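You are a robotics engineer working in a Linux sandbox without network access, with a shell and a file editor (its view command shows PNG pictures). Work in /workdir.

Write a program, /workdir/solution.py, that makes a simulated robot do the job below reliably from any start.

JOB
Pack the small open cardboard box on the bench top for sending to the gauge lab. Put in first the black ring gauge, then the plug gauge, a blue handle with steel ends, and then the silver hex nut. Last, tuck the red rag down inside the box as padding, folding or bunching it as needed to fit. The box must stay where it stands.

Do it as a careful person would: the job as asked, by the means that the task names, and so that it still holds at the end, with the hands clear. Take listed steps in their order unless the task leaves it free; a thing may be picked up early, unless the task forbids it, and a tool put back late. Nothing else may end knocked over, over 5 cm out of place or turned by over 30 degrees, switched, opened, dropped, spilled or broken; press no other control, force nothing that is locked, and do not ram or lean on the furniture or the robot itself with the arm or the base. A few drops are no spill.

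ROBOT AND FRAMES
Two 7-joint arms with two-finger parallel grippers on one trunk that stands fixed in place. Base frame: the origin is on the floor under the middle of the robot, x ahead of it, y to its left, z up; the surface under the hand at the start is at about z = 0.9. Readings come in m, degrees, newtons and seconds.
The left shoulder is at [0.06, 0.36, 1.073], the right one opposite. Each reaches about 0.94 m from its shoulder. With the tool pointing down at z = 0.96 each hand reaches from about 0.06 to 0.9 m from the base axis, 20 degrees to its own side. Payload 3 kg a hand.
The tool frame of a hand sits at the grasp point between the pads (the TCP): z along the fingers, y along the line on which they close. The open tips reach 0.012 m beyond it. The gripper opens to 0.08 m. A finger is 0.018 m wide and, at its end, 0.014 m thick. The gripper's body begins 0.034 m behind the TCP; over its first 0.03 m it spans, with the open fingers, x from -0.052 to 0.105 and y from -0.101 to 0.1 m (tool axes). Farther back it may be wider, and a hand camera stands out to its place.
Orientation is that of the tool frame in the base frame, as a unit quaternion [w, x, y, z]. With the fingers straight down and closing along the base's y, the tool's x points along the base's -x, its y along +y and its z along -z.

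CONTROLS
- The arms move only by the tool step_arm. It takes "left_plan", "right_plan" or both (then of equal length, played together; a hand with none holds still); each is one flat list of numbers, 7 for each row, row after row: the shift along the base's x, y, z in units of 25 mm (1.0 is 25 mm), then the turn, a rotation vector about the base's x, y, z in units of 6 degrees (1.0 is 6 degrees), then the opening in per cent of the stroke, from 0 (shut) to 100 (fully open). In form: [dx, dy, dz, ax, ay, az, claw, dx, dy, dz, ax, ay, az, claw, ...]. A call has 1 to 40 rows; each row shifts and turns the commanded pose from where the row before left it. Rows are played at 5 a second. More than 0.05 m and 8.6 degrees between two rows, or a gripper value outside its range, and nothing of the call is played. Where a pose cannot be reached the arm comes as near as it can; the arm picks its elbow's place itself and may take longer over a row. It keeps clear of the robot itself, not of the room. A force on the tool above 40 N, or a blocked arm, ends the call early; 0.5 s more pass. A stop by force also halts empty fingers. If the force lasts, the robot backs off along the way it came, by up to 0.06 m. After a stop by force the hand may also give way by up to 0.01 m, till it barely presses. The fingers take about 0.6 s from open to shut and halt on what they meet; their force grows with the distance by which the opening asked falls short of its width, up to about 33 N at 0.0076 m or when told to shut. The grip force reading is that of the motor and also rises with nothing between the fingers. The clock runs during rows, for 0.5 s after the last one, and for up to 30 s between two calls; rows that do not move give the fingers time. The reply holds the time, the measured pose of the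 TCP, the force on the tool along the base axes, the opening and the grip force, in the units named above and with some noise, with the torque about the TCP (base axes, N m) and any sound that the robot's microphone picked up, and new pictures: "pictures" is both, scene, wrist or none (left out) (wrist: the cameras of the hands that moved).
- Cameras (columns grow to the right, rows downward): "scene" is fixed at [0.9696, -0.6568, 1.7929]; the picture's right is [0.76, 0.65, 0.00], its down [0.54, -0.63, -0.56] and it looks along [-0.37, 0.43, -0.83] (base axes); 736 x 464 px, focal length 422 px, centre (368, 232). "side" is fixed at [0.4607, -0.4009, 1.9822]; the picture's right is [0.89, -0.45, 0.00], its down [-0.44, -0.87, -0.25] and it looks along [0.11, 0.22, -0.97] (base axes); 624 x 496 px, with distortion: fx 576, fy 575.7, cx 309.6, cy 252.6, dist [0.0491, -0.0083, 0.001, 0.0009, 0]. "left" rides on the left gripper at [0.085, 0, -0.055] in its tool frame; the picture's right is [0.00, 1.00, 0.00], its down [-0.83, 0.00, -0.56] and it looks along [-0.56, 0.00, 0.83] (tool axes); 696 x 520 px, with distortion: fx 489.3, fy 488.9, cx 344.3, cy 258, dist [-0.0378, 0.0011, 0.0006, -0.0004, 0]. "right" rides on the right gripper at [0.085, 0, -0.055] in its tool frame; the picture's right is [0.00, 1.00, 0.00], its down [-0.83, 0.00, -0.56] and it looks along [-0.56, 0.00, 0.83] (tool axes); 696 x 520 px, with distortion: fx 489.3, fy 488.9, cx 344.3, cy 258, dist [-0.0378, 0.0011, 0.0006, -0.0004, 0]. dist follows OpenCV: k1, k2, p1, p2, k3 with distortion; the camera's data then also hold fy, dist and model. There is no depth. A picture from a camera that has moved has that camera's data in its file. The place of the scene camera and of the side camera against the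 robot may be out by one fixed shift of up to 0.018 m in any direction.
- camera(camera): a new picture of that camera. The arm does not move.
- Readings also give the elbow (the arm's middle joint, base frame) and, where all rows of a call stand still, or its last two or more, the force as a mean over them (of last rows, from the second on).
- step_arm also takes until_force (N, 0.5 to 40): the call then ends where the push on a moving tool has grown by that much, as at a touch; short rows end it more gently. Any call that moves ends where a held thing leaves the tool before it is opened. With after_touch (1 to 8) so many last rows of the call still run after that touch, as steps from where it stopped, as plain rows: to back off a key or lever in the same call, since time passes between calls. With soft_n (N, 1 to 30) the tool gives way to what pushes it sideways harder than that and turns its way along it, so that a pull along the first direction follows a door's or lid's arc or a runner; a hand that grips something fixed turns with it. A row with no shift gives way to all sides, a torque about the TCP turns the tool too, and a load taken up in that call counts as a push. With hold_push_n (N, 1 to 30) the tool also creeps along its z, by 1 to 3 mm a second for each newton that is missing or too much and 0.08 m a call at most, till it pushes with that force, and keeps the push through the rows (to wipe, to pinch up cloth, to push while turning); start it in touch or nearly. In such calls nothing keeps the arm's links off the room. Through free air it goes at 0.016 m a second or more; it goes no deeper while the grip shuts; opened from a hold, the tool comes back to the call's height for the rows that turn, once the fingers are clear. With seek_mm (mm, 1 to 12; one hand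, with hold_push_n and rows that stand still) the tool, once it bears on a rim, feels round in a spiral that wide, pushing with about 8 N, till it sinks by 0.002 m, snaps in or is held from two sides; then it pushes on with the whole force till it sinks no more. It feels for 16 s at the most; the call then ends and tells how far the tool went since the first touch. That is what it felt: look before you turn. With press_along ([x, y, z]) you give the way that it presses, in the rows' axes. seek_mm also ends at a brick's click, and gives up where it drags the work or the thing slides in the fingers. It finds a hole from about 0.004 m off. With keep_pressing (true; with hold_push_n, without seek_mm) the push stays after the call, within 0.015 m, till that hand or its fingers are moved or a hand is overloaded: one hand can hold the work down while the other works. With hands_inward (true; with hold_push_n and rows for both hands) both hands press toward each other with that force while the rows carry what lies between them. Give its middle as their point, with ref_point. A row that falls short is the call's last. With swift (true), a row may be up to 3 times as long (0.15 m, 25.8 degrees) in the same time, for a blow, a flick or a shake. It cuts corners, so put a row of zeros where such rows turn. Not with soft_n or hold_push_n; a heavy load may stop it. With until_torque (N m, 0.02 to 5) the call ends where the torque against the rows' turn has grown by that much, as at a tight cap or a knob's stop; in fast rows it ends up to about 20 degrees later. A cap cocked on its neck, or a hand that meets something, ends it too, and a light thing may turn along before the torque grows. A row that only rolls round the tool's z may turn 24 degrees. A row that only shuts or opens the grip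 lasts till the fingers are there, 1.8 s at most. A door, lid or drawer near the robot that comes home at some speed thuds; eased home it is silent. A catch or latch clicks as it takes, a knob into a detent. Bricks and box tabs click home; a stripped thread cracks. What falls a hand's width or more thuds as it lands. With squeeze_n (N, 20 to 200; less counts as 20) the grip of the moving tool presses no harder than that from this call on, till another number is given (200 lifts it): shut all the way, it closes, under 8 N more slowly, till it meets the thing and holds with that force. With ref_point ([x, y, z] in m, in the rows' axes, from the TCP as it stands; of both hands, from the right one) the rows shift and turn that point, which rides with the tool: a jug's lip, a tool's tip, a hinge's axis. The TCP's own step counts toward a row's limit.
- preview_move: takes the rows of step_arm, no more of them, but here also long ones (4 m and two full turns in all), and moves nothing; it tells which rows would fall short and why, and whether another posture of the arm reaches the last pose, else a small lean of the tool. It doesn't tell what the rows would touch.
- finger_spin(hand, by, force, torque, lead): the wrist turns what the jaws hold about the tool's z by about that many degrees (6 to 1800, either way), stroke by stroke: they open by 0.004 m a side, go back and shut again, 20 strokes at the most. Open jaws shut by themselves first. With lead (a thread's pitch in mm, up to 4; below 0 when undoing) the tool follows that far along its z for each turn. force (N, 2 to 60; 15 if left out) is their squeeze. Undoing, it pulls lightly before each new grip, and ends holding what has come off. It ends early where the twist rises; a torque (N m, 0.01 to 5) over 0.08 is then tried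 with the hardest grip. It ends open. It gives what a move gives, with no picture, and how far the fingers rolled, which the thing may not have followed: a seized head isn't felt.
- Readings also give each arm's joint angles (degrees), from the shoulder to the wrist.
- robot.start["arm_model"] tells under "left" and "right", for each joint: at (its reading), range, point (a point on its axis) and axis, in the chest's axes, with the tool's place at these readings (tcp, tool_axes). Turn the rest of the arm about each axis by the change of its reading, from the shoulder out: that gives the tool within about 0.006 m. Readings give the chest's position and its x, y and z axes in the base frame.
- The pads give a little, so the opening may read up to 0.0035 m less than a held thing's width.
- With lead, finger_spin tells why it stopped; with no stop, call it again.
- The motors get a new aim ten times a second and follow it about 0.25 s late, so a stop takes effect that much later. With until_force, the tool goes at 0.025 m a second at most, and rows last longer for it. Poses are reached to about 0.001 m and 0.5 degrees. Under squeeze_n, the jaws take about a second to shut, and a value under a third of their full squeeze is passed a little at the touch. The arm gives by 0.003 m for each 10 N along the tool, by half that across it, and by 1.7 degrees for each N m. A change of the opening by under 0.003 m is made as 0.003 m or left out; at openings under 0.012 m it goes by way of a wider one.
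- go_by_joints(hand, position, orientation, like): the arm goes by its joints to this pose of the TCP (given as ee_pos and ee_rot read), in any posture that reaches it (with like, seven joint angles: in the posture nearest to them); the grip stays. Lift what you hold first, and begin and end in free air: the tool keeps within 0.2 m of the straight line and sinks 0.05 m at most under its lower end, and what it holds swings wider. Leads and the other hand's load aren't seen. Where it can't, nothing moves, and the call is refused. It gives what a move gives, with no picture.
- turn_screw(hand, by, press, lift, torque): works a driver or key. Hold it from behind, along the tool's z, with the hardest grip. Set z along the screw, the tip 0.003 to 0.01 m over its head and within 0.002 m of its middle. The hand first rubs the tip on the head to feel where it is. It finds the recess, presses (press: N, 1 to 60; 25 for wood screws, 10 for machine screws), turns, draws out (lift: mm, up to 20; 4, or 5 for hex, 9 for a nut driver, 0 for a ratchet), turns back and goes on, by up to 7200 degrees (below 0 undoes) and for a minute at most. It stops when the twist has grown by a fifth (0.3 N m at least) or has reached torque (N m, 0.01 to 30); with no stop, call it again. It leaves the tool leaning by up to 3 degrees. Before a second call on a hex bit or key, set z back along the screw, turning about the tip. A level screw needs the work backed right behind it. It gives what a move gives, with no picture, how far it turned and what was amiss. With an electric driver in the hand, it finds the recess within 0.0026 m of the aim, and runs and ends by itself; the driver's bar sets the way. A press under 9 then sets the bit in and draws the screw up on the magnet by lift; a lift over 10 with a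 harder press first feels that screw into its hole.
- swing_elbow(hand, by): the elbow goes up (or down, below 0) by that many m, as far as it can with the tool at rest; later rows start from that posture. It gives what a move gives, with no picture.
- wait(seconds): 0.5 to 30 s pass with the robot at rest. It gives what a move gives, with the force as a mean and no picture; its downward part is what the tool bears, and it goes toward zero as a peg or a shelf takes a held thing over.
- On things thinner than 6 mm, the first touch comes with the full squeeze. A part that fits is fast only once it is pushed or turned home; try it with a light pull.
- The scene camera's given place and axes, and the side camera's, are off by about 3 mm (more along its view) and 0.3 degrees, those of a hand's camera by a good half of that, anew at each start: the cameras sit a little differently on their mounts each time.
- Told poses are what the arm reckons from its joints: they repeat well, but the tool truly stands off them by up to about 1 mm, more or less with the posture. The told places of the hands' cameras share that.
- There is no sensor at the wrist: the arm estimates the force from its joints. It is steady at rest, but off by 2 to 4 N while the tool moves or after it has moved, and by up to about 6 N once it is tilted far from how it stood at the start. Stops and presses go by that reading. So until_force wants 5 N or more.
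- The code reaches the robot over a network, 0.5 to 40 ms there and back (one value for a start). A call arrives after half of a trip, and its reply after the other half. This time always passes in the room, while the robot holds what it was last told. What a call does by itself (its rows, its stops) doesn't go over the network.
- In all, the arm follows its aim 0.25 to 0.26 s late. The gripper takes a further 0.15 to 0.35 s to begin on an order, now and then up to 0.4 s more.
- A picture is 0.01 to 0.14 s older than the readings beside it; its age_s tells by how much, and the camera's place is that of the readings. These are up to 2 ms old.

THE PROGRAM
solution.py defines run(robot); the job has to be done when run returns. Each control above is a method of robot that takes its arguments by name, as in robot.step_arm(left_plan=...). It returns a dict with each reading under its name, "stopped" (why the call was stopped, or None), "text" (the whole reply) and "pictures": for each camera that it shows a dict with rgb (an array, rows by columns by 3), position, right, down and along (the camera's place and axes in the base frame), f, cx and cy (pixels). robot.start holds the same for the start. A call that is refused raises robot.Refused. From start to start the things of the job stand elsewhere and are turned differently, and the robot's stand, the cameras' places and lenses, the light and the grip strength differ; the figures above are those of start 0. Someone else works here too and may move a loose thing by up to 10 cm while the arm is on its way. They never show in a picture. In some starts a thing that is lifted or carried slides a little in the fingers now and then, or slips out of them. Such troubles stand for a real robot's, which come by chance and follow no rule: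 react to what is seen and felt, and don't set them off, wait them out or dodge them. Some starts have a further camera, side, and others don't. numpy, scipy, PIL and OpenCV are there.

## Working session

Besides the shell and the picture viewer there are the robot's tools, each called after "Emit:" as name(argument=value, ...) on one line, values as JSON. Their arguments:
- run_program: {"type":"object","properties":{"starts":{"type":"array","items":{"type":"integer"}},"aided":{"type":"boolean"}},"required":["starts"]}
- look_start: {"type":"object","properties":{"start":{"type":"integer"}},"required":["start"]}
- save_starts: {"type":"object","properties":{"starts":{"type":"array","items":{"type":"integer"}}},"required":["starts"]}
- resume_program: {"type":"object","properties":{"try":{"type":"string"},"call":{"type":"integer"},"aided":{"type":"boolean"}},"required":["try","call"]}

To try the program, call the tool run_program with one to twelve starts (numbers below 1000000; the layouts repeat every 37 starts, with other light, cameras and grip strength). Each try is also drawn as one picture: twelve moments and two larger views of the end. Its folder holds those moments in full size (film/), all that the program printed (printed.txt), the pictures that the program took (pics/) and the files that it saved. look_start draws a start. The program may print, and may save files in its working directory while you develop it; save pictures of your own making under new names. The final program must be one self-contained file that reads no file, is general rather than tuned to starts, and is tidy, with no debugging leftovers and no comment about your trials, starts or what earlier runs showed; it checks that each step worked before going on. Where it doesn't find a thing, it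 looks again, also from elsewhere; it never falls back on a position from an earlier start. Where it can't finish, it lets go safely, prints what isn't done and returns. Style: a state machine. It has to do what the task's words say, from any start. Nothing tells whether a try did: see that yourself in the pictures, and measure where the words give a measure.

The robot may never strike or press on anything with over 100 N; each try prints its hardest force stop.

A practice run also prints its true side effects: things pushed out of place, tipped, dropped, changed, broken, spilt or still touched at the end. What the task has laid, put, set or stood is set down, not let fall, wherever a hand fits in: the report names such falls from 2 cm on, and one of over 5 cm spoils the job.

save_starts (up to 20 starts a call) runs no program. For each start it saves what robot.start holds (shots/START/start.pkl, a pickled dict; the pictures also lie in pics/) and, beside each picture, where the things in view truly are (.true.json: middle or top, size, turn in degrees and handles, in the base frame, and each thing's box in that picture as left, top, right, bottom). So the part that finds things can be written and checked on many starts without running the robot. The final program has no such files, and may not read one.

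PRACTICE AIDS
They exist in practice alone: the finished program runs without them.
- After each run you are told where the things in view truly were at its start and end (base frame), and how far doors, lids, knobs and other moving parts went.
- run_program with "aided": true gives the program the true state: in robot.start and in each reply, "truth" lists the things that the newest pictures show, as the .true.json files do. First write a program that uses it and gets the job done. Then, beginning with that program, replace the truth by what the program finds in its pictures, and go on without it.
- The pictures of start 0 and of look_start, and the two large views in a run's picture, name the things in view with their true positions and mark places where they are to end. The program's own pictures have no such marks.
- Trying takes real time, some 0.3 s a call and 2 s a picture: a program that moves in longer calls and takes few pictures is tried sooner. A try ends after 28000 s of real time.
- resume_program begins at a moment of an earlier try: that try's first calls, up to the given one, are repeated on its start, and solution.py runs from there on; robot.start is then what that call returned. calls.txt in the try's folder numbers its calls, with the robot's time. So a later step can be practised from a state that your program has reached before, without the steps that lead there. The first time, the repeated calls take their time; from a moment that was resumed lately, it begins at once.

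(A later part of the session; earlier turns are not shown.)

View /workdir/view/a.png

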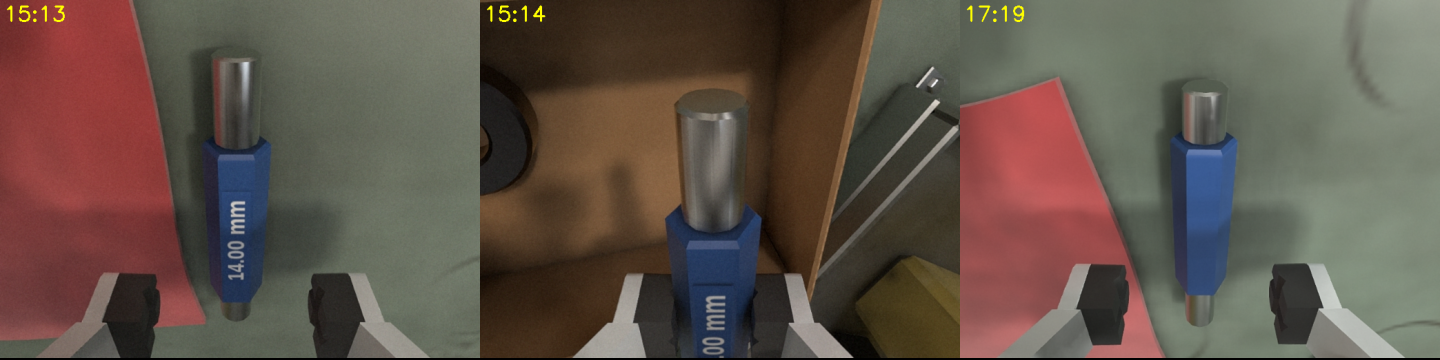

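```bash
cd /workdir/dev; wc -l p*.py; cat p1_head.py p2_hand.py
```

```text
   93 p1_head.py
  171 p2_hand.py
  342 p3_see.py
  215 p4_plan.py
   79 p5_arm.py
  407 p6_job.py
 1307 total
"""Pack the ring gauge, the plug gauge, the hex nut and the rag into the shipping box.

The hand cameras find the parts and the equipment round them by their known shapes.
Each grasp and each set-down is chosen among many hand poses for reach and clearance.
A part that the right hand cannot take from straight above is first brought nearer.
Lengths are in metres and angles in degrees, in the base frame unless said otherwise.
"""
import enum
import functools
import itertools
from dataclasses import dataclass, replace

import cv2
import numpy as np
from scipy.optimize import least_squares
from scipy.spatial import ConvexHull, cKDTree
from scipy.spatial.transform import Rotation

BENCH = 0.9
UP = np.array([0.0, 0.0, 1.0])
STROKE = 0.08

RING, PLUG, NUT, RAG, BOX = "ring gauge", "plug gauge", "hex nut", "rag", "box"
TESTER, TRAY, PAN = "run-out tester", "parts tray", "crack tester"
PARTS = (RING, PLUG, NUT)

BOX_HALF = np.array([0.11, 0.08])
BOX_WALL = 0.004
BOX_FLOOR = BENCH + BOX_WALL
BOX_RIM = BENCH + 0.07
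RAG_SIDE = 0.2
HEIGHT = {RING: 0.02, PLUG: 0.019, NUT: 0.015, RAG: 0.002}
WIDTH = {RING: 0.059, PLUG: 0.022, NUT: 0.031}
HANDLE_HALF = 0.035
PLUG_HALF = 0.062


# ---------------------------------------------------------------- geometry

def turn(yaw):
    """The rotation by yaw about the vertical."""
    return Rotation.from_euler("z", yaw, degrees=True).as_matrix()


def wrap(angle, period=360.0):
    return (angle + period / 2) % period - period / 2


def polygon(radius, sides):
    angle = np.linspace(0, 2 * np.pi, sides + 1)
    return radius * np.column_stack([np.cos(angle), np.sin(angle)])


def rectangle(half_x, half_y):
    return np.array([(1, 1), (-1, 1), (-1, -1), (1, -1), (1, 1)]) * [half_x, half_y]


def at_height(points, z):
    points = np.asarray(points, float)
    return np.concatenate([points, np.full(points.shape[:-1] + (1,), z)], axis=-1)


def corners(*choices):
    """Every combination of the choices, one to a row."""
    return np.stack(np.meshgrid(*choices, indexing="ij"), -1).reshape(-1, len(choices)).astype(float)


@dataclass(frozen=True)
class Spot:
    """Where a thing stands: the middle of its foot and its turn about the vertical."""
    x: float
    y: float
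    yaw: float = 0.0
    z: float = BENCH

    @property
    def xy(self):
        return np.array([self.x, self.y])

    @property
    def foot(self):
        return np.array([self.x, self.y, self.z])

    def to_base(self, points):
        return np.asarray(points) @ turn(self.yaw).T + self.foot

    def to_own(self, points):
        return (np.asarray(points) - self.foot) @ turn(self.yaw)

    def distance(self, other):
        return float(np.linalg.norm(self.xy - other.xy))


# ---------------------------------------------------------------- the hand and the arm
# A pose is an array (x, y, z, yaw, roll, pitch). With all angles zero the fingers point
# down and close along the base's y; a negative pitch raises the hand's camera.

FINGERS_DOWN = np.diag([-1.0, 1.0, -1.0])
SHOULDER = {"left": np.array([0.06, 0.36, 1.073]), "right": np.array([0.06, -0.36, 1.073])}
MID_TWIST = {"left": -45.0, "right": 45.0}
MAX_TWIST = 146.0
MAX_STRETCH = 0.715
CAMERA = np.array([0.085, 0.0, -0.055])
SIGHT = np.array([-0.5, 0.0, 0.866])


class Solid:
    """A convex body; distances are taken to its face planes, so they err on the safe side."""

    def __init__(self, *vertices):
        points = np.vstack(vertices)
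        hull = ConvexHull(points)
        self.vertices = points[hull.vertices]
        self.planes = np.unique(hull.equations.round(5), axis=0)

    def distance(self, points):
        return (self.planes[:, :3] @ points.T + self.planes[:, 3:]).max(0).min(initial=1.0)


def slab(half_x, half_y, z):
    return corners((-half_x, half_x), (-half_y, half_y), [z])


BODY = [
    Solid(slab(0.019, 0.101, -0.034), slab(0.032, 0.101, -0.085), slab(0.032, 0.101, -0.107)),
    Solid(corners((-0.052, -0.02), (-0.016, 0.016), (-0.045, -0.078))),
    Solid([(x, y, z) for y in (-0.013, 0.013) for x, z in
           ((0.096, -0.048), (0.11, -0.067), (0.092, -0.08), (0.074, -0.06), (0.03, -0.085), (0.03, -0.095))]),
    Solid(at_height(polygon(0.047, 8), -0.107), at_height(polygon(0.047, 8), -0.16),
          corners((0.065,), (-0.065,), (-0.11, -0.15))),
]


@functools.lru_cache(maxsize=None)
def finger_solids(opening):
    solids = []
    for side in (-1, 1):
        def section(half_x, inner, outer, z):
            return corners((-half_x, half_x), side * (opening / 2 + np.array([inner, outer])), [z])
        solids.append(Solid(section(0.009, 0, 0.014, 0.012), section(0.009, 0, 0.015, -0.005)))
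        solids.append(Solid(section(0.009, 0, 0.015, -0.005), section(0.011, 0.004, 0.026, -0.022),
                            section(0.011, 0.004, 0.026, -0.034)))
    return solids


def frames(poses):
    """The tool axes of poses, as the columns of rotation matrices."""
    return Rotation.from_euler("ZXY", poses[..., 3:] * [1, 1, -1], degrees=True).as_matrix() @ FINGERS_DOWN


def depth_below(solids, poses):
    """How far the solids reach below the TCP."""
    return -(frames(poses)[..., 2, :] @ np.vstack([solid.vertices for solid in solids]).T).min(-1)


def backed_off(pose, distance):
    return pose - np.append(distance * frames(pose)[:, 2], np.zeros(3))


def shifted(pose, shift):
    return pose + np.append(shift, np.zeros(3))


def bearing(side, points):
    return np.degrees(np.arctan2(points[..., 1] - SHOULDER[side][1], points[..., 0] - SHOULDER[side][0]))


def unwound(side, poses):
    """The poses with each yaw on the turn that the last joint can take."""
    poses = np.array(poses, float)
    middle = bearing(side, poses) + MID_TWIST[side]
    poses[..., 3] = middle + wrap(poses[..., 3] - middle)
    return poses


def wrist_of(side, poses):
    """The wrist's centre, its bending axis and the last joint's angle."""
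    x, y, z = np.moveaxis(frames(poses), -1, 0)
    flange = poses[..., :3] - 0.207 * z
    hinge = np.cross(z, SHOULDER[side] - flange)
    hinge /= np.linalg.norm(hinge, axis=-1, keepdims=True)
    inward = np.cross(hinge, z)
    return flange + 0.088 * inward, hinge, np.degrees(np.arctan2((inward * y).sum(-1), (inward * x).sum(-1)))


def strain(side, poses):
    """What it costs the arm to take poses: near zero if easy, infinite if out of reach."""
    wrist, _, twist = wrist_of(side, poses)
    stretch = np.linalg.norm(wrist - SHOULDER[side], axis=-1)
    twist = np.abs(wrap(twist - MID_TWIST[side]))
    cost = 1000 * np.maximum(stretch - 0.7, 0) + 0.02 * twist + 0.3 * np.maximum(twist - 125, 0)
    return np.where((stretch < MAX_STRETCH) & (twist < MAX_TWIST), cost, np.inf)


# ---------------------------------------------------------------- what stands on the bench

def spaced(low, high, step):
    return np.linspace(low, high, int((high - low) / step) + 2)


def block(xs, ys, zs, step=0.006):
    """Points on the sides and the top of an upright block."""
    points = corners(*(spaced(*span, step) for span in (xs, ys, zs)))
    return points[np.isin(points[:, 0], xs) | np.isin(points[:, 1], ys) | (points[:, 2] == zs[1])]


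def drum(radius, zs, step=0.005):
    """Points on an upright cylinder."""
    circles = [(radius, z) for z in spaced(*zs, step)] + [(r, z) for r in spaced(0, radius, step)[:-1] for z in zs]
    return np.vstack([at_height(polygon(r, int(7 * r / step) + 1), z) for r, z in circles])


def walls(half_x, half_y, height, step=0.005):
    """Points on the walls of an open box."""
    points = block((-half_x, half_x), (-half_y, half_y), (0.0, height), step)
    return points[(np.abs(points[:, 0]) == half_x) | (np.abs(points[:, 1]) == half_y)]


# The run-out tester's own origin lies under its front roller. It is bolted to the bench,
# as is the crack tester to its right, so it also tells where that and the bench's edge are.
BENCH_EDGE = -0.41
SHAPES = {
    RING: drum(WIDTH[RING] / 2, (0.0, HEIGHT[RING])),
    NUT: drum(0.0155, (0.0, HEIGHT[NUT])),
    PLUG: np.vstack([drum(0.011, (-HANDLE_HALF, HANDLE_HALF)), drum(0.007, (-PLUG_HALF, PLUG_HALF))])[:, ::-1]
    * [1, 1, HEIGHT[PLUG] / WIDTH[PLUG]] + UP * HEIGHT[PLUG] / 2,
    BOX: np.vstack([walls(*BOX_HALF, 0.07), walls(*BOX_HALF - BOX_WALL, 0.07)]),
    TRAY: block((-0.1, 0.1), (-0.125, 0.125), (0.0, 0.026), 0.008),
    TESTER: np.vstack([
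        block((-0.05, 0.1), (-0.12, 0.12), (0.0, 0.02)),
        block((-0.04, 0.1), (-0.11, 0.11), (0.02, 0.03), 0.008),
        block((-0.04, -0.024), (-0.136, 0.136), (0.0, 0.01)),
        block((-0.03, 0.07), (-0.118, -0.098), (0.02, 0.09)),
        block((-0.03, 0.07), (0.098, 0.118), (0.02, 0.09)),
        block((-0.018, 0.06), (-0.098, 0.098), (0.052, 0.088), 0.008),
        block((0.07, 0.15), (-0.035, 0.035), (0.03, 0.24), 0.015),
        drum(0.051, (-0.16, -0.15))[:, [0, 2, 1]] + 0.07 * UP,
        drum(0.009, (-0.165, -0.118))[:, [0, 2, 1]] + 0.07 * UP,
        drum(0.009, (-0.222, -0.16))[:, [0, 2, 1]] + 0.115 * UP,
        block((-0.08, 0.01), (-1.03, -0.515), (0.0, 0.047), 0.012),
        block((0.01, 0.06), (-1.03, -0.515), (0.0, 0.13), 0.015),
        block((-0.03, 0.02), (-0.97, -0.93), (0.047, 0.24), 0.015)]),
}


class Obstacles:
    """The things at their spots, as one cloud of points."""

    def __init__(self, spots):
        clouds = [spot.to_base(SHAPES[name]) for name, spot in spots.items() if name in SHAPES]
        self.points = np.vstack(clouds + [np.zeros((1, 3))])
        self.tree = cKDTree(self.points)

    def gap(self, side, pose, solids):
        """The least distance from the hand's solids, the wrist and the forearm; rough beyond 0.025."""
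        own = frames(pose).T @ (self.points - pose[:3]).T
        near = own[:, (np.abs(own[0]) < 0.135) & (np.abs(own[1]) < 0.126) & (np.abs(own[2]) < 0.185)].T
        wrist, hinge, _ = wrist_of(side, pose)
        balls = np.array([wrist + along * (SHOULDER[side] - wrist) + across * hinge
                          for along in (0.0, 0.1, 0.2, 0.3) for across in (-0.06, 0.0, 0.06)])
        arm = min(self.tree.query(balls, distance_upper_bound=0.1)[0].min(), wrist[2] - BENCH) - 0.062
        return min(arm, *(solid.distance(near) for solid in solids))
```

```bash
cd /workdir/dev; cat p3_see.py
```

```text
# ---------------------------------------------------------------- seeing

class View:
    """A hand camera's picture, in colours relative to the bench top, the hand masked out."""

    def __init__(self, picture, solids, bench_colour=None, shift=0.0):
        self.camera = picture
        self.origin = np.asarray(picture["position"], float) + shift
        self.axes = np.array([picture["right"], picture["down"], picture["along"]], float)
        rgb = picture["rgb"].astype(np.float32) + 10
        free = np.ones(rgb.shape[:2], np.uint8)
        for vertices in solids:
            cv2.fillConvexPoly(free, cv2.convexHull(self.project(vertices).astype(np.int32)), 0)
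        self.free = cv2.erode(free, np.ones((15, 15), np.uint8))
        self.bench_colour = self.commonest_green(rgb) if bench_colour is None else bench_colour
        self.tones = np.log(rgb / self.bench_colour)

    def commonest_green(self, rgb):
        pixels = rgb[self.free > 0][::11]
        green = np.log(pixels[:, 1] ** 2 / pixels[:, 0] / pixels[:, 2])
        return np.median(pixels[(green > 0.08) & (np.abs(np.log(pixels[:, 0] / pixels[:, 2])) < 0.35)], axis=0)

    def project(self, points):
        x, y, z = np.moveaxis((np.asarray(points) - self.origin) @ self.axes.T, -1, 0)
        z = np.maximum(z, 1e-3)
        x, y = np.clip(x / z, -1.5, 1.5), np.clip(y / z, -1.5, 1.5)
        k1, k2, p1, p2 = self.camera.get("dist", np.zeros(4))[:4]
        r2 = x * x + y * y
        scale = 1 + k1 * r2 + k2 * r2 * r2
        u = x * scale + 2 * p1 * x * y + p2 * (r2 + 2 * x * x)
        v = y * scale + p1 * (r2 + 2 * y * y) + 2 * p2 * x * y
        f = self.camera["f"]
        return np.stack([f * u + self.camera["cx"], self.camera.get("fy", f) * v + self.camera["cy"]], -1)

    def sample(self, points, blur=0.0):
        """The tones at a 2-D array of points, and whether each point is in the picture."""
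        u, v = np.moveaxis(self.project(points).astype(np.float32), -1, 0)
        tones = cv2.GaussianBlur(self.tones, (0, 0), blur) if blur > 0.5 else self.tones
        return (cv2.remap(tones, u, v, cv2.INTER_LINEAR, borderMode=cv2.BORDER_REPLICATE),
                cv2.remap(self.free, u, v, cv2.INTER_NEAREST) > 0)

    def from_above(self, grid, z):
        """The picture laid on the level z, as seen from straight above."""
        distance = np.linalg.norm([*grid.centre, z] - self.origin)
        return self.sample(at_height(grid.points, z), 0.4 * grid.cell * self.camera["f"] / distance)


class Grid:
    """Square cells round a centre; rows run along x and columns along y."""

    def __init__(self, centre, half, cell):
        self.centre, self.cell = np.asarray(centre, float), cell
        steps = np.arange(-round(half / cell), round(half / cell) + 1) * cell
        self.points = self.centre + np.stack(np.meshgrid(steps, steps, indexing="ij"), -1)

    def within(self, half):
        return np.abs(self.points - self.centre).max(-1) <= half


def redness(tones):
    return tones[..., 0] - tones[..., 1]


def blueness(tones):
    return tones[..., 2] - tones[..., 1]


def is_red(tones):
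    return (redness(tones) > 0.42) & (redness(tones) + 3.0 * blueness(tones) > 0.5)


def is_blue(tones):
    return (blueness(tones) > 0.26) & (blueness(tones) - redness(tones) > 0.38)


def is_card(tones):
    return (redness(tones) > 0.14) & (blueness(tones) < -0.05) & ~is_red(tones)


def is_dark(tones):
    return tones[..., 1] < -0.3


def is_grey(tones):
    return (blueness(tones) > 0.04) & (np.abs(redness(tones) - 0.08) < 0.2)


def is_steel(tones):
    return is_grey(tones) & (tones[..., 1] > -0.6)


def is_black(tones):
    """Black steel, which a highlight can make as bright as the bench."""
    return is_grey(tones) & (tones[..., 1] < 0.3)


def is_green(tones):
    return redness(tones) + blueness(tones) < 0.1


def is_box_inside(tones):
    return is_card(tones) | is_red(tones)


@dataclass(frozen=True)
class Template:
    """A thing's edges, as (height, polyline), and its faces, as (height, contours, colour test)."""
    edges: list
    faces: list
    period: float = 0.0


TEMPLATES = {
    RING: Template(
        edges=[(0.019, polygon(0.029, 48)), (0.02, polygon(0.0135, 24)), (0.001, polygon(0.029, 48))],
        faces=[(0.02, [polygon(0.027, 24), polygon(0.016, 24)], is_black),
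               (0.002, [polygon(0.027, 24), polygon(0.017, 24)], lambda tones: is_dark(tones) | is_black(tones))]),
    NUT: Template(
        edges=[(0.015, polygon(0.0148, 6)), (0.015, polygon(0.009, 6))],
        faces=[(0.015, [polygon(0.0135, 6), polygon(0.0105, 6)], is_steel)], period=60),
    BOX: Template(
        edges=[(0.07, rectangle(*BOX_HALF - 0.0005)), (0.07, rectangle(*BOX_HALF - 0.0045))],
        faces=[(0.07, [rectangle(*BOX_HALF), rectangle(*BOX_HALF - 0.015)], is_box_inside)], period=180),
    TRAY: Template(
        edges=[(0.024, rectangle(0.094, 0.119)), (0.024, rectangle(0.089, 0.114))],
        faces=[(0.024, [rectangle(0.09, 0.115), rectangle(0.07, 0.095)], is_grey),
               (0.012, [rectangle(0.135, 0.16), rectangle(0.11, 0.135)], is_green)], period=180),
    TESTER: Template(
        edges=[(0.02, [(-0.05, -0.11), (-0.05, 0.11)]), (0.03, [(-0.04, -0.11), (-0.04, 0.11)]),
               (0.057, [(-0.012, -0.095), (-0.012, 0.095)]),
               (0.003, [(-0.04, -0.12), (-0.04, -0.135), (-0.024, -0.135)]),
               (0.003, [(-0.04, 0.12), (-0.04, 0.135), (-0.024, 0.135)]),
               (0.078, [(-0.015, -0.095), (0.05, -0.095)]), (0.078, [(-0.015, 0.095), (0.05, 0.095)])],
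        faces=[(0.078, [rectangle(0.03, 0.085) + [0.02, 0.0]], is_grey),
               (0.03, [rectangle(0.018, 0.09) + [-0.018, 0.0]], is_green),
               (0.01, [rectangle(0.005, 0.1) + [-0.05, 0.0]], lambda tones: is_dark(tones) & is_green(tones))]),
}

# Edges on the camera's side of an open finger, as (y, z) in the tool frame.
FINGER_EDGES = [((0.0492, -0.0045), (0.0492, 0.009)), ((0.041, 0.0098), (0.048, 0.0098)),
                ((0.047, -0.0063), (0.0405, -0.0128))]


def mount_error(picture, position, rotation):
    """How far a hand camera sits from its told place, in tool axes, from its view of the open fingers."""
    view = View(picture, [], bench_colour=np.ones(3, np.float32))
    edges = np.array([[(0.009, side * y, z) for y, z in edge] for edge in FINGER_EDGES for side in (-1, 1)])
    along = edges[:, 1] - edges[:, 0]
    points = edges[:, None, 0] + np.linspace(0, 1, 8)[None, :, None] * along[:, None]
    across = np.cross(along, [1, 0, 0])
    across *= 0.0003 / np.linalg.norm(across, axis=1, keepdims=True)
    error = np.zeros(3)
    for step, count in ((0.0006, 12), (0.00015, 5)):
        steps = np.arange(-count, count + 1) * step
        trials = error + corners(steps, steps, steps)
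        sides = []
        for offset in (across, -across):
            moved = (points + offset[:, None]).reshape(1, -1, 3) - trials[:, None]
            sides.append(view.sample(moved @ rotation.T + position, 1.2)[0][..., 1])
        contrast = np.abs((sides[0] - sides[1]).reshape(len(trials), len(edges), -1).mean(2))
        error = trials[np.sqrt(contrast).sum(1).argmax()]
    return error


def edge_field(tones, seen, cell):
    """Edge direction, doubled, as two channels; near unit length on clear edges of any contrast."""
    tones = cv2.GaussianBlur(tones, (0, 0), 0.8)
    layers = np.dstack([tones[..., 1], 1.5 * redness(tones), 1.5 * blueness(tones)])
    gx, gy = np.gradient(layers, axis=(0, 1))
    energy = (gx * gx + gy * gy).sum(-1)
    faint = min(0.03, 25 * cell) ** 2
    norm = np.maximum(energy, 1.5 * cv2.GaussianBlur(energy, (0, 0), max(1.5, 0.0015 / cell))) + faint
    return np.dstack([(gx * gx - gy * gy).sum(-1), (2 * gx * gy).sum(-1)]) * (seen / norm)[..., None]


def edge_kernel(line, yaw, cell, radius):
    """The edge field that a polyline should leave, and the polyline's length."""
    line = np.asarray(line) @ turn(yaw)[:2, :2].T
    kernel = np.zeros((2 * radius + 1, 2 * radius + 1, 2), np.float32)
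    for a, b in zip(line, line[1:]):
        length = np.linalg.norm(b - a)
        count = int(2 * length / cell) + 1
        cells = np.rint((a + np.outer((np.arange(count) + 0.5) / count, b - a)) / cell).astype(int) + radius
        doubled = 2 * np.arctan2(*(b - a)[::-1]) + np.pi
        np.add.at(kernel, tuple(cells.T), np.array([np.cos(doubled), np.sin(doubled)]) * length / count)
    return kernel, np.linalg.norm(np.diff(line, axis=0), axis=1).sum()


def face_kernel(contours, yaw, cell, radius):
    kernel = np.zeros((2 * radius + 1, 2 * radius + 1), np.uint8)
    cells = [np.rint(16 * ((c @ turn(yaw)[:2, :2].T)[:, ::-1] / cell + radius)).astype(np.int32) for c in contours]
    cv2.fillPoly(kernel, cells, 1, shift=4)
    return kernel.astype(np.float32) / kernel.sum()


def correlate(image, kernel):
    return cv2.filter2D(image.astype(np.float32), -1, kernel, borderType=cv2.BORDER_CONSTANT)


def match(view, template, near, reach, cell, yaws, count=1):
    """The best fits of a template within reach of a spot, as (score, spot)."""
    lines = [line for _, line in template.edges] + [c for _, contours, _ in template.faces for c in contours]
    radius = int(max(np.linalg.norm(line, axis=1).max() for line in lines) / cell) + 2
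    grid = Grid(near.xy, reach + (radius + 2) * cell, cell)
    levels = {z: view.from_above(grid, near.z + z) for z in {f[0] for f in template.edges + template.faces}}
    fields = {z: edge_field(*levels[z], cell) for z in {z for z, _ in template.edges}}
    votes = [(test(levels[z][0]) - 0.5) * levels[z][1] for z, _, test in template.faces]
    best = np.zeros(grid.points.shape[:2])
    best_yaw = np.zeros_like(best)
    for yaw in yaws:
        kernels = [(z, *edge_kernel(line, yaw, cell, radius)) for z, line in template.edges]
        score = np.zeros_like(best)
        for level, field in fields.items():
            kernel = sum(k for z, k, _ in kernels if z == level)
            score += correlate(field[..., 0], kernel[..., 0]) + correlate(field[..., 1], kernel[..., 1])
        score *= grid.within(reach) / sum(length for _, _, length in kernels)
        for vote, (_, contours, _) in zip(votes, template.faces):
            share = 0.5 + correlate(vote, face_kernel(contours, yaw, cell, radius))
            score *= np.clip((share - 0.3) / 0.5, 0, 1)
        best_yaw[score > best] = yaw
        best = np.maximum(best, score)
    fits = []
    for _ in range(count):
        peak = np.unravel_index(best.argmax(), best.shape)
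        fits.append((best[peak], Spot(*grid.points[peak], best_yaw[peak], near.z)))
        best[np.linalg.norm(grid.points - grid.points[peak], axis=-1) < radius * cell / 2] = 0
    return fits


def find_template(view, name, near, reach):
    """Fits of a thing's template, coarse then fine, as (score, spot)."""
    template = TEMPLATES[name]
    cell, fine_cell, step = (0.001, 0.0005, 10) if name in PARTS else (0.003, 0.0008, 4)
    yaws = np.arange(0, max(template.period, 1), step)
    fine_yaws = np.linspace(-0.6, 0.6, 7) * step if template.period else np.zeros(1)
    fits = []
    for score, spot in match(view, template, near, reach, cell, yaws, count=3):
        if score > 0.12:
            fits += match(view, template, spot, 2.5 * cell, fine_cell, spot.yaw + fine_yaws)
    return fits


def blobs(mask, grid, close):
    """The cell centres of each patch of a mask, gaps up to close being bridged."""
    size = int(close / grid.cell) | 1
    mask = cv2.morphologyEx(mask.astype(np.uint8), cv2.MORPH_OPEN, np.ones((3, 3), np.uint8))
    mask = cv2.morphologyEx(mask, cv2.MORPH_CLOSE, np.ones((size, size), np.uint8))
    count, labels = cv2.connectedComponents(mask)
    return [grid.points[labels == i] for i in range(1, count)]


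def bounding_rectangle(points, z):
    """The least rectangle round points, as a spot turned to its longer side, its length and its width."""
    middle, sides, yaw = cv2.minAreaRect(points.astype(np.float32) * 1000)
    return Spot(*np.divide(middle, 1000), yaw + 90 * (sides[1] > sides[0]), z), max(sides) / 1000, min(sides) / 1000


def handle_outline(eye, spot, level):
    """The corners of the handle's upper faces that face the eye, cast from it onto a level."""
    side = (spot.to_own(eye) - UP * HEIGHT[PLUG] / 2) * [0, 1, 1]
    section = [(-0.005, 0.0185), (0.005, 0.0185)]
    section += [(sign * 0.01, 0.0095) for sign in (-1, 1) if side @ [0, sign * 0.87, 0.5] > 0.01]
    points = spot.to_base([(x, y, z) for x in (-HANDLE_HALF, HANDLE_HALF) for y, z in section])
    return eye[:2] + (points[:, :2] - eye[:2]) * (eye[2] - level) / (eye[2] - points[:, 2:])


def find_plug(view, near, reach):
    """Blue patches with the handle's outline, as (score, spot)."""
    grid, level = Grid(near.xy, reach + PLUG_HALF, 0.001), near.z + 0.014
    tones, seen = view.from_above(grid, level)
    fits = []
    for points in blobs(is_blue(tones) & seen, grid, 0.009):
        guess, length, width = bounding_rectangle(points, near.z)
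        if 0.05 < length < 0.13 and 0.01 < width < 0.06:
            directions = turn(guess.yaw)[:2, :2] @ polygon(1, 16)[1:].T
            extents = (points @ directions).max(0)

            def misfit(guess):
                return (handle_outline(view.origin, Spot(*guess, near.z), level) @ directions).max(0) - extents

            fit = least_squares(misfit, [guess.x, guess.y, guess.yaw], x_scale=[0.001, 0.001, 1],
                                loss="soft_l1", f_scale=0.001)
            fits.append((1 - np.abs(fit.fun).mean() / 0.007, Spot(*fit.x, near.z)))
    return fits


def find_rag(view, near, reach):
    """Red patches, as (share of the spread rag's area, spot)."""
    grid = Grid(near.xy, reach + RAG_SIDE / 2, 0.003)
    tones, seen = view.from_above(grid, near.z)
    return [(len(points) * (grid.cell / RAG_SIDE) ** 2,
             Spot(*points.mean(0), bounding_rectangle(points, near.z)[0].yaw, near.z))
            for points in blobs(is_red(tones) & seen, grid, 0.012)]


RIM = np.array([point for point in walls(*BOX_HALF - 0.001, 0.07) if point[2] == 0.07])
LEAST_SCORE = {RING: 0.3, PLUG: 0.5, NUT: 0.36, RAG: 0.1, BOX: 0.42, TRAY: 0.31, TESTER: 0.33}


def find(view, name, near, reach):
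    """The good fits of a thing within about reach of a spot, as (score, spot)."""
    if name == PLUG:
        fits = find_plug(view, near, reach)
    elif name == RAG:
        fits = find_rag(view, near, reach)
    else:
        fits = find_template(view, name, near, reach)
    return [(score, spot) for score, spot in fits if score > LEAST_SCORE[name]]



def shows_box(view, box):
    """Whether as much of the box's rim as the picture holds lies where it should."""
    seen = view.sample(box.to_base(RIM)[None])[1].mean()
    score, _ = match(view, TEMPLATES[BOX], box, 0.004, 0.0008, [box.yaw])[0]
    return seen > 0.1 and score > 0.33 * seen * min(0.4 + seen, 1)


def find_stray(view, box, known):
    """Patches in the box that are neither card nor among the known points, as (area, spot)."""
    grid = Grid(box.xy, 0.14, 0.002)
    points = at_height(grid.points, BOX_FLOOR + 0.01)
    tones, seen = view.sample(points, 1.0)
    at_rim = view.origin + (points - view.origin) * (view.origin[2] - BOX_RIM) / (view.origin[2] - points[..., 2:])
    inside = (np.abs(box.to_own(at_rim)[..., :2]) < BOX_HALF - 0.008).all(-1)
    apart = known.tree.query(points)[0] > 0.008
    patches = blobs(seen & inside & apart & ~is_box_inside(tones), grid, 0.01)
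    return [(len(patch), Spot(*patch.mean(0), z=BOX_FLOOR)) for patch in patches if len(patch) > 60]


def rag_change(before, after, rag):
    """The share of the bench top round the rag that is red in only one of two views."""
    grid = Grid(rag.xy, RAG_SIDE, 0.003)
    (old, old_seen), (new, new_seen) = (view.from_above(grid, rag.z) for view in (before, after))
    return (is_red(old) != is_red(new))[old_seen & new_seen].mean()


def rag_on_rim(view, box):
    """The points of the box's rim that the rag covers in a view, in the box's own frame."""
    tones, seen = view.sample(box.to_base(RIM)[None], 1.5)
    return RIM[(is_red(tones) & seen)[0]]
```

```bash
cd /workdir/dev; cat p4_plan.py p5_arm.py
```

```text
# ---------------------------------------------------------------- planning

TRAVEL_GAP = 0.02
GOOD_GAP = 0.01
LEAST_GAP = 0.002
HOVER = 0.09
NEAR = 0.035
TIP_HEIGHT = 0.003
RELEASE = 0.012
SLOTS = {RING: (0.045, 0.025), PLUG: (0.045, 0.0), NUT: (0.04, -0.037)}


class Trouble(Exception):
    """A step could not be planned or did not work."""


@dataclass(frozen=True)
class Plan:
    side: str
    pose: np.ndarray
    opening: float
    cost: float
    gap: float
    skew: float = 0.0


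@dataclass(frozen=True)
class Style:
    """The ways to take a thing: its symmetry, how askew the jaws may close, and the other choices."""
    period: float
    skew: float
    openings: tuple
    rolls: tuple = (0,)
    shifts: tuple = (0.0,)


STYLES = {
    RING: Style(5, 0, (0.08, 0.07), shifts=(0.0, -0.004, 0.004)),
    PLUG: Style(180, 55, (0.046, 0.034, 0.06, 0.08), (0, -7, 7), (0.0, -0.012, 0.012, -0.024, 0.024)),
    NUT: Style(60, 15, (0.054, 0.042), (0, -7, 7)),
    RAG: Style(90, 15, (0.08,), shifts=(0.0, -0.03, 0.03)),
}


def cheapest(costs, gaps_at):
    """The index, full cost and gap of the best candidate; tight gaps cost extra.

    gaps_at(index) yields a candidate's gaps, and is asked no further than needed.
    """
    best = (None, np.inf, 0.0)
    for index in np.argsort(costs):
        if costs[index] >= best[1]:
            break
        gap = GOOD_GAP
        for found in gaps_at(index):
            gap = min(gap, found)
            cost = costs[index] + 1e6 * (GOOD_GAP - gap) ** 2
            if gap < LEAST_GAP or cost >= best[1]:
                break
        else:
            best = (index, cost, gap)
    return best


def plan_grasp(side, name, spot, obstacles, leanings=()):
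    """The best grasp of a thing by one hand, which comes in along its fingers; None if there is none.

    Each leaning is a pose and what it costs, or saves, to turn the hand like that.
    """
    style = STYLES[name]
    turns = [t for t in range(0, 360, 5) if abs(wrap(t, style.period)) <= style.skew]
    turns, roll, pitch, shift, opening = corners(turns, style.rolls, range(-55, 36, 5),
                                                 style.shifts, style.openings).T
    skew = np.abs(wrap(turns, style.period))
    poses = np.column_stack([np.tile(spot.foot + UP * HEIGHT[name] / 2, (len(turns), 1)),
                             spot.yaw + turns, roll, pitch])
    along = np.radians(spot.yaw + (0 if name == PLUG else turns))
    poses[:, 0] += shift * np.cos(along)
    poses[:, 1] += shift * np.sin(along)
    rise = np.zeros(len(poses))
    for value in style.openings:
        rise[opening == value] = depth_below(finger_solids(value), poses[opening == value])
    rise += TIP_HEIGHT - HEIGHT[name] / 2
    closing = frames(poses)[:, :, 1]
    poses[:, :3] += rise[:, None] * (UP - closing * closing[:, 2:]) / (1 - closing[:, 2:] ** 2)
    poses = unwound(side, poses)
    shallow = (opening / 2 + 0.014) * np.abs(closing[:, 2])
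    costs = (strain(side, poses) + np.abs(pitch) + 0.5 * np.maximum(pitch, 0) + 1e6 * shallow ** 2
             + skew + 600 * np.abs(shift) + 50 * opening)
    for pose, cost in leanings:
        costs += cost * np.maximum(1 - np.abs(poses[:, 3:] - pose[3:]).sum(1) / 25, 0)
    costs[poses[:, 2] - depth_below(BODY, poses) < BENCH + 0.006] = np.inf
    if name == PLUG:
        costs[opening * np.cos(np.radians(skew)) < WIDTH[PLUG] + 0.012 * np.sin(np.radians(skew))] = np.inf

    def gaps_at(index):
        solids = BODY + finger_solids(opening[index])
        for distance in np.linspace(0, HOVER, 7):
            yield obstacles.gap(side, backed_off(poses[index], distance), solids)
        hover = backed_off(poses[index], HOVER)
        yield obstacles.gap(side, hover, solids) - GOOD_GAP if np.isfinite(strain(side, hover)) else 0.0

    index, cost, gap = cheapest(costs, gaps_at)
    return None if index is None else Plan(side, poses[index], opening[index], cost, gap, skew[index])


def plan_nudge(side, plug, obstacles, surroundings):
    """A cost and three poses for the shut fingers: beside one end of the plug, against it, and drawn in with it.

    This turns a plug that lies across the arm's way at the limit of its reach. None if there is no room.
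    """
    end, turns, pitch = corners((-1, 1), [t for t in range(0, 360, 5) if abs(wrap(t - 90, 180)) <= 30],
                                range(-55, 36, 5)).T
    inward = np.sign(plug.to_own(SHOULDER[side])[1])
    ways = np.array([np.column_stack([plug.to_base(at_height(np.column_stack([along * end, across * inward + 0 * end]), 0)),
                                      plug.yaw + turns, 0 * turns, pitch])
                     for along, across in ((0.086, 0.0), (0.064, 0.0), (0.038, 0.037))])
    ways[:, :, 2] += TIP_HEIGHT + depth_below(finger_solids(0.0), ways[0])
    ways[:, :, 3] = unwound(side, ways[0])[:, 3]
    solids = BODY + finger_solids(0.0)

    def gaps_at(index):
        for distance in np.linspace(0, HOVER, 7):
            yield obstacles.gap(side, backed_off(ways[0, index], distance), solids)
        for pose in (*ways[1:, index], backed_off(ways[2, index], NEAR)):
            yield surroundings.gap(side, pose, solids)

    away = np.linalg.norm(ways[1, :, :3] - SHOULDER[side], axis=1)
    index, cost, _ = cheapest(strain(side, ways[0]) + np.abs(pitch) + np.abs(wrap(turns - 90, 180)) + 1000 * away, gaps_at)
    return None if index is None else (cost, side, ways[:, index])


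def plan_set_down(side, poses, costs, floor, width, load, obstacles, top):
    """The best of the poses, each lowered till the load meets the floor, to be reached from the height top."""
    opening = round(width + RELEASE, 3)
    poses = unwound(side, poses)
    poses[:, 2] += floor + depth_below(finger_solids(round(width, 3)) + [load], poses)
    solids = BODY + finger_solids(opening) + [load]

    def gaps_at(index):
        for z in spaced(poses[index, 2], top, 0.015):
            yield obstacles.gap(side, np.r_[poses[index, :2], z, poses[index, 3:]], solids)

    index, cost, gap = cheapest(costs + strain(side, poses), gaps_at)
    return None if index is None else Plan(side, poses[index], opening, cost, gap)


def plan_stow(name, box, grasp, width, load, obstacles):
    """A set-down in the box by the right hand.

    The hand's body is nearly as long as the box, so it is rolled till one end clears the rim.
    """
    along, across, half_turn, roll, lean, fall = corners(
        np.arange(-0.06, 0.061, 0.005), np.arange(-0.045, 0.046, 0.0075), (-90, 90),
        (10, 12.5, 15, 17.5), (0, -5, 5), (0.0, 0.006, 0.012, 0.025)).T
    points = box.to_base(np.column_stack([along, across, fall - box.z]))
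    poses = np.column_stack([points, box.yaw + half_turn, -roll * np.sign(along * half_turn), grasp.pose[5] + lean])
    aside = np.column_stack([np.abs(along), across]) - SLOTS[name]
    costs = 500 * np.linalg.norm(aside, axis=1) + 0.5 * roll + np.abs(lean) + 2000 * fall
    return plan_set_down("right", poses, costs, BOX_FLOOR, width, load, obstacles, BOX_RIM + 0.05)


def plan_relay(spots, grasp, width, load, obstacles):
    """A set-down, with the grasp's tilt, on free bench top that the right hand reaches from straight above."""
    points = corners(np.arange(0.07, 0.3, 0.02) + spots[TESTER].x + BENCH_EDGE, np.arange(-0.3, 0.3, 0.02), [0.0])
    yaw = bearing(grasp.side, points) + grasp.pose[3] - bearing(grasp.side, grasp.pose)
    poses = np.column_stack([points, yaw, np.tile(grasp.pose[4:], (len(points), 1))])
    away = np.linalg.norm(points[:, :2] - SHOULDER["right"][:2], axis=1)
    room = obstacles.tree.query(points + (BENCH + 0.01) * UP)[0]
    on_rag = np.abs(spots[RAG].to_own(points)[:, :2]).max(1) < RAG_SIDE / 2 + 0.05
    costs = (20 * np.linalg.norm(points[:, :2] - grasp.pose[:2], axis=1) + 300 * np.maximum(away - 0.72, 0)
             + 1000 * np.maximum(0.09 - room, 0) + 25 * on_rag)
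    costs[away > 0.77] = np.inf
    return plan_set_down(grasp.side, poses, costs, BENCH, width, load, obstacles, BENCH + 0.06)


def viewpoints(side, target, distance):
    """Poses in reach that put the target in the middle of the hand's picture, one for each way round."""
    found = []
    for yaw in (0, 60, 180, -60, 120):
        yaw = bearing(side, target) + yaw * np.sign(MID_TWIST[side])
        poses = np.array([[*target, yaw, 0, pitch] for pitch in (-20, -5, -35, 10)])
        poses[:, :3] -= frames(poses) @ (CAMERA + distance * SIGHT)
        found += list(unwound(side, poses[strain(side, poses) < 8])[:1])
    return found


def line(start, end, step=0.02):
    """Poses from after start up to end, one for each row."""
    count = max(np.linalg.norm(end[:3] - start[:3]) / step, np.abs(end[3:] - start[3:]).sum() / 7, 1)
    return np.linspace(start, end, int(np.ceil(count)) + 1)[1:]


def plan_route(side, start, goal, solids, obstacles):
    """Poses through free air from start to goal, rising only as far as the things on the way ask."""
    def gap(pose):
        return min(obstacles.gap(side, pose, solids), pose[2] - depth_below(solids, pose) - BENCH)

    def free_height(pose):
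        lifts = (lift for lift in np.arange(0, 0.3, 0.01) if gap(shifted(pose, lift * UP)) >= TRAVEL_GAP)
        return pose[2] + next(lifts, 0.3)

    least = min(0.7 * TRAVEL_GAP, gap(start) - 0.001, gap(goal) - 0.001)
    for retreat in (0.0, 0.06, 0.15):
        first, last = (shifted(pose, turn(bearing(side, pose)) @ [-retreat, 0, 0]) for pose in (start, goal))
        level = np.vstack([first, line(first, last)])
        steps = np.arange(len(level))
        slopes = 0.02 * np.maximum(np.abs(steps - steps[:, None]) - 1, 0)
        level[:, 2] = (np.array([free_height(pose) for pose in level]) - slopes).max(1)
        path = np.vstack([line(start, level[0]), level[1:], line(level[-1], goal)])
        if np.isfinite(strain(side, path[2:])).all() and all(gap(pose) > least for pose in path):
            return path
    raise Trouble(f"there is no free way for the {side} hand")


# ---------------------------------------------------------------- driving an arm

TOUCH = 7.0


class Arm:
    """One arm with its gripper, its camera and what it holds."""

    def __init__(self, robot, side):
        self.robot, self.side = robot, side
        self.reading = robot.start
        self.opening = STROKE
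        self.load = None
        self.mount_errors = []
        self.bench_colour = None

    @property
    def pose(self):
        w, x, y, z = self.reading[f"{self.side}_ee_rot"]
        frame = Rotation.from_quat([x, y, z, w]).as_matrix() @ FINGERS_DOWN
        angles = Rotation.from_matrix(frame).as_euler("ZXY", degrees=True) * [1, 1, -1]
        return unwound(self.side, [*self.reading[f"{self.side}_ee_pos"], *angles])

    @property
    def width(self):
        return self.reading[f"{self.side}_grip_width"]

    @property
    def solids(self):
        fingers = finger_solids(round(max(self.width, self.opening), 3))
        return BODY + fingers + ([self.load] if self.load else [])

    def step(self, motion, **options):
        """Plays rows of motion at the present opening; tells whether they ran without a stop."""
        rows = np.column_stack([motion, np.full(len(motion), min(100 * self.opening / STROKE, 100))])
        try:
            self.reading = self.robot.step_arm(**{f"{self.side}_plan": rows.ravel().tolist()}, **options)
        except self.robot.Refused as refusal:
            raise Trouble(f"a move was refused ({refusal})") from refusal
        return not self.reading["stopped"]

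    def follow(self, path, **options):
        """Runs through poses; tells whether it got to the last one without a stop."""
        for first in range(0, len(path), 40):
            poses = np.vstack([self.pose, path[first:first + 40]])
            turns = Rotation.from_matrix(frames(poses))
            motion = np.column_stack([np.diff(poses[:, :3], axis=0) / 0.025,
                                      (turns[1:] * turns[:-1].inv()).as_rotvec(degrees=True) / 6])
            if not self.step(motion, **options):
                return False
        return np.linalg.norm(self.pose[:3] - path[-1][:3]) < 0.008

    def travel(self, goal, obstacles):
        if not self.follow(plan_route(self.side, self.pose, goal, self.solids, obstacles)):
            raise Trouble(f"the {self.side} hand was stopped on its way")

    def creep(self, goal):
        """Goes slowly in a straight line and stops at a touch; tells whether it got there."""
        return self.follow(line(self.pose, goal, 0.005), until_force=TOUCH)

    def grip(self, opening):
        """Drives the fingers to an opening and gives the width at which they come to rest."""
        self.opening = opening
        self.step(np.zeros((3, 6)))
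        return self.width

    def look(self):
        """A new view from the hand's camera."""
        picture = self.robot.camera(camera=self.side)["pictures"][self.side]
        position, frame = self.pose[:3], frames(self.pose)
        if self.width > STROKE - 0.0005 and len(self.mount_errors) < 3:
            self.mount_errors.append(mount_error(picture, position, frame))
        shift = frame @ np.median(self.mount_errors or [np.zeros(3)], axis=0)
        hidden = [solid.vertices @ frame.T + position for solid in self.solids[len(BODY):]]
        view = View(picture, hidden, self.bench_colour, shift)
        self.bench_colour = view.bench_colour
        return view
```

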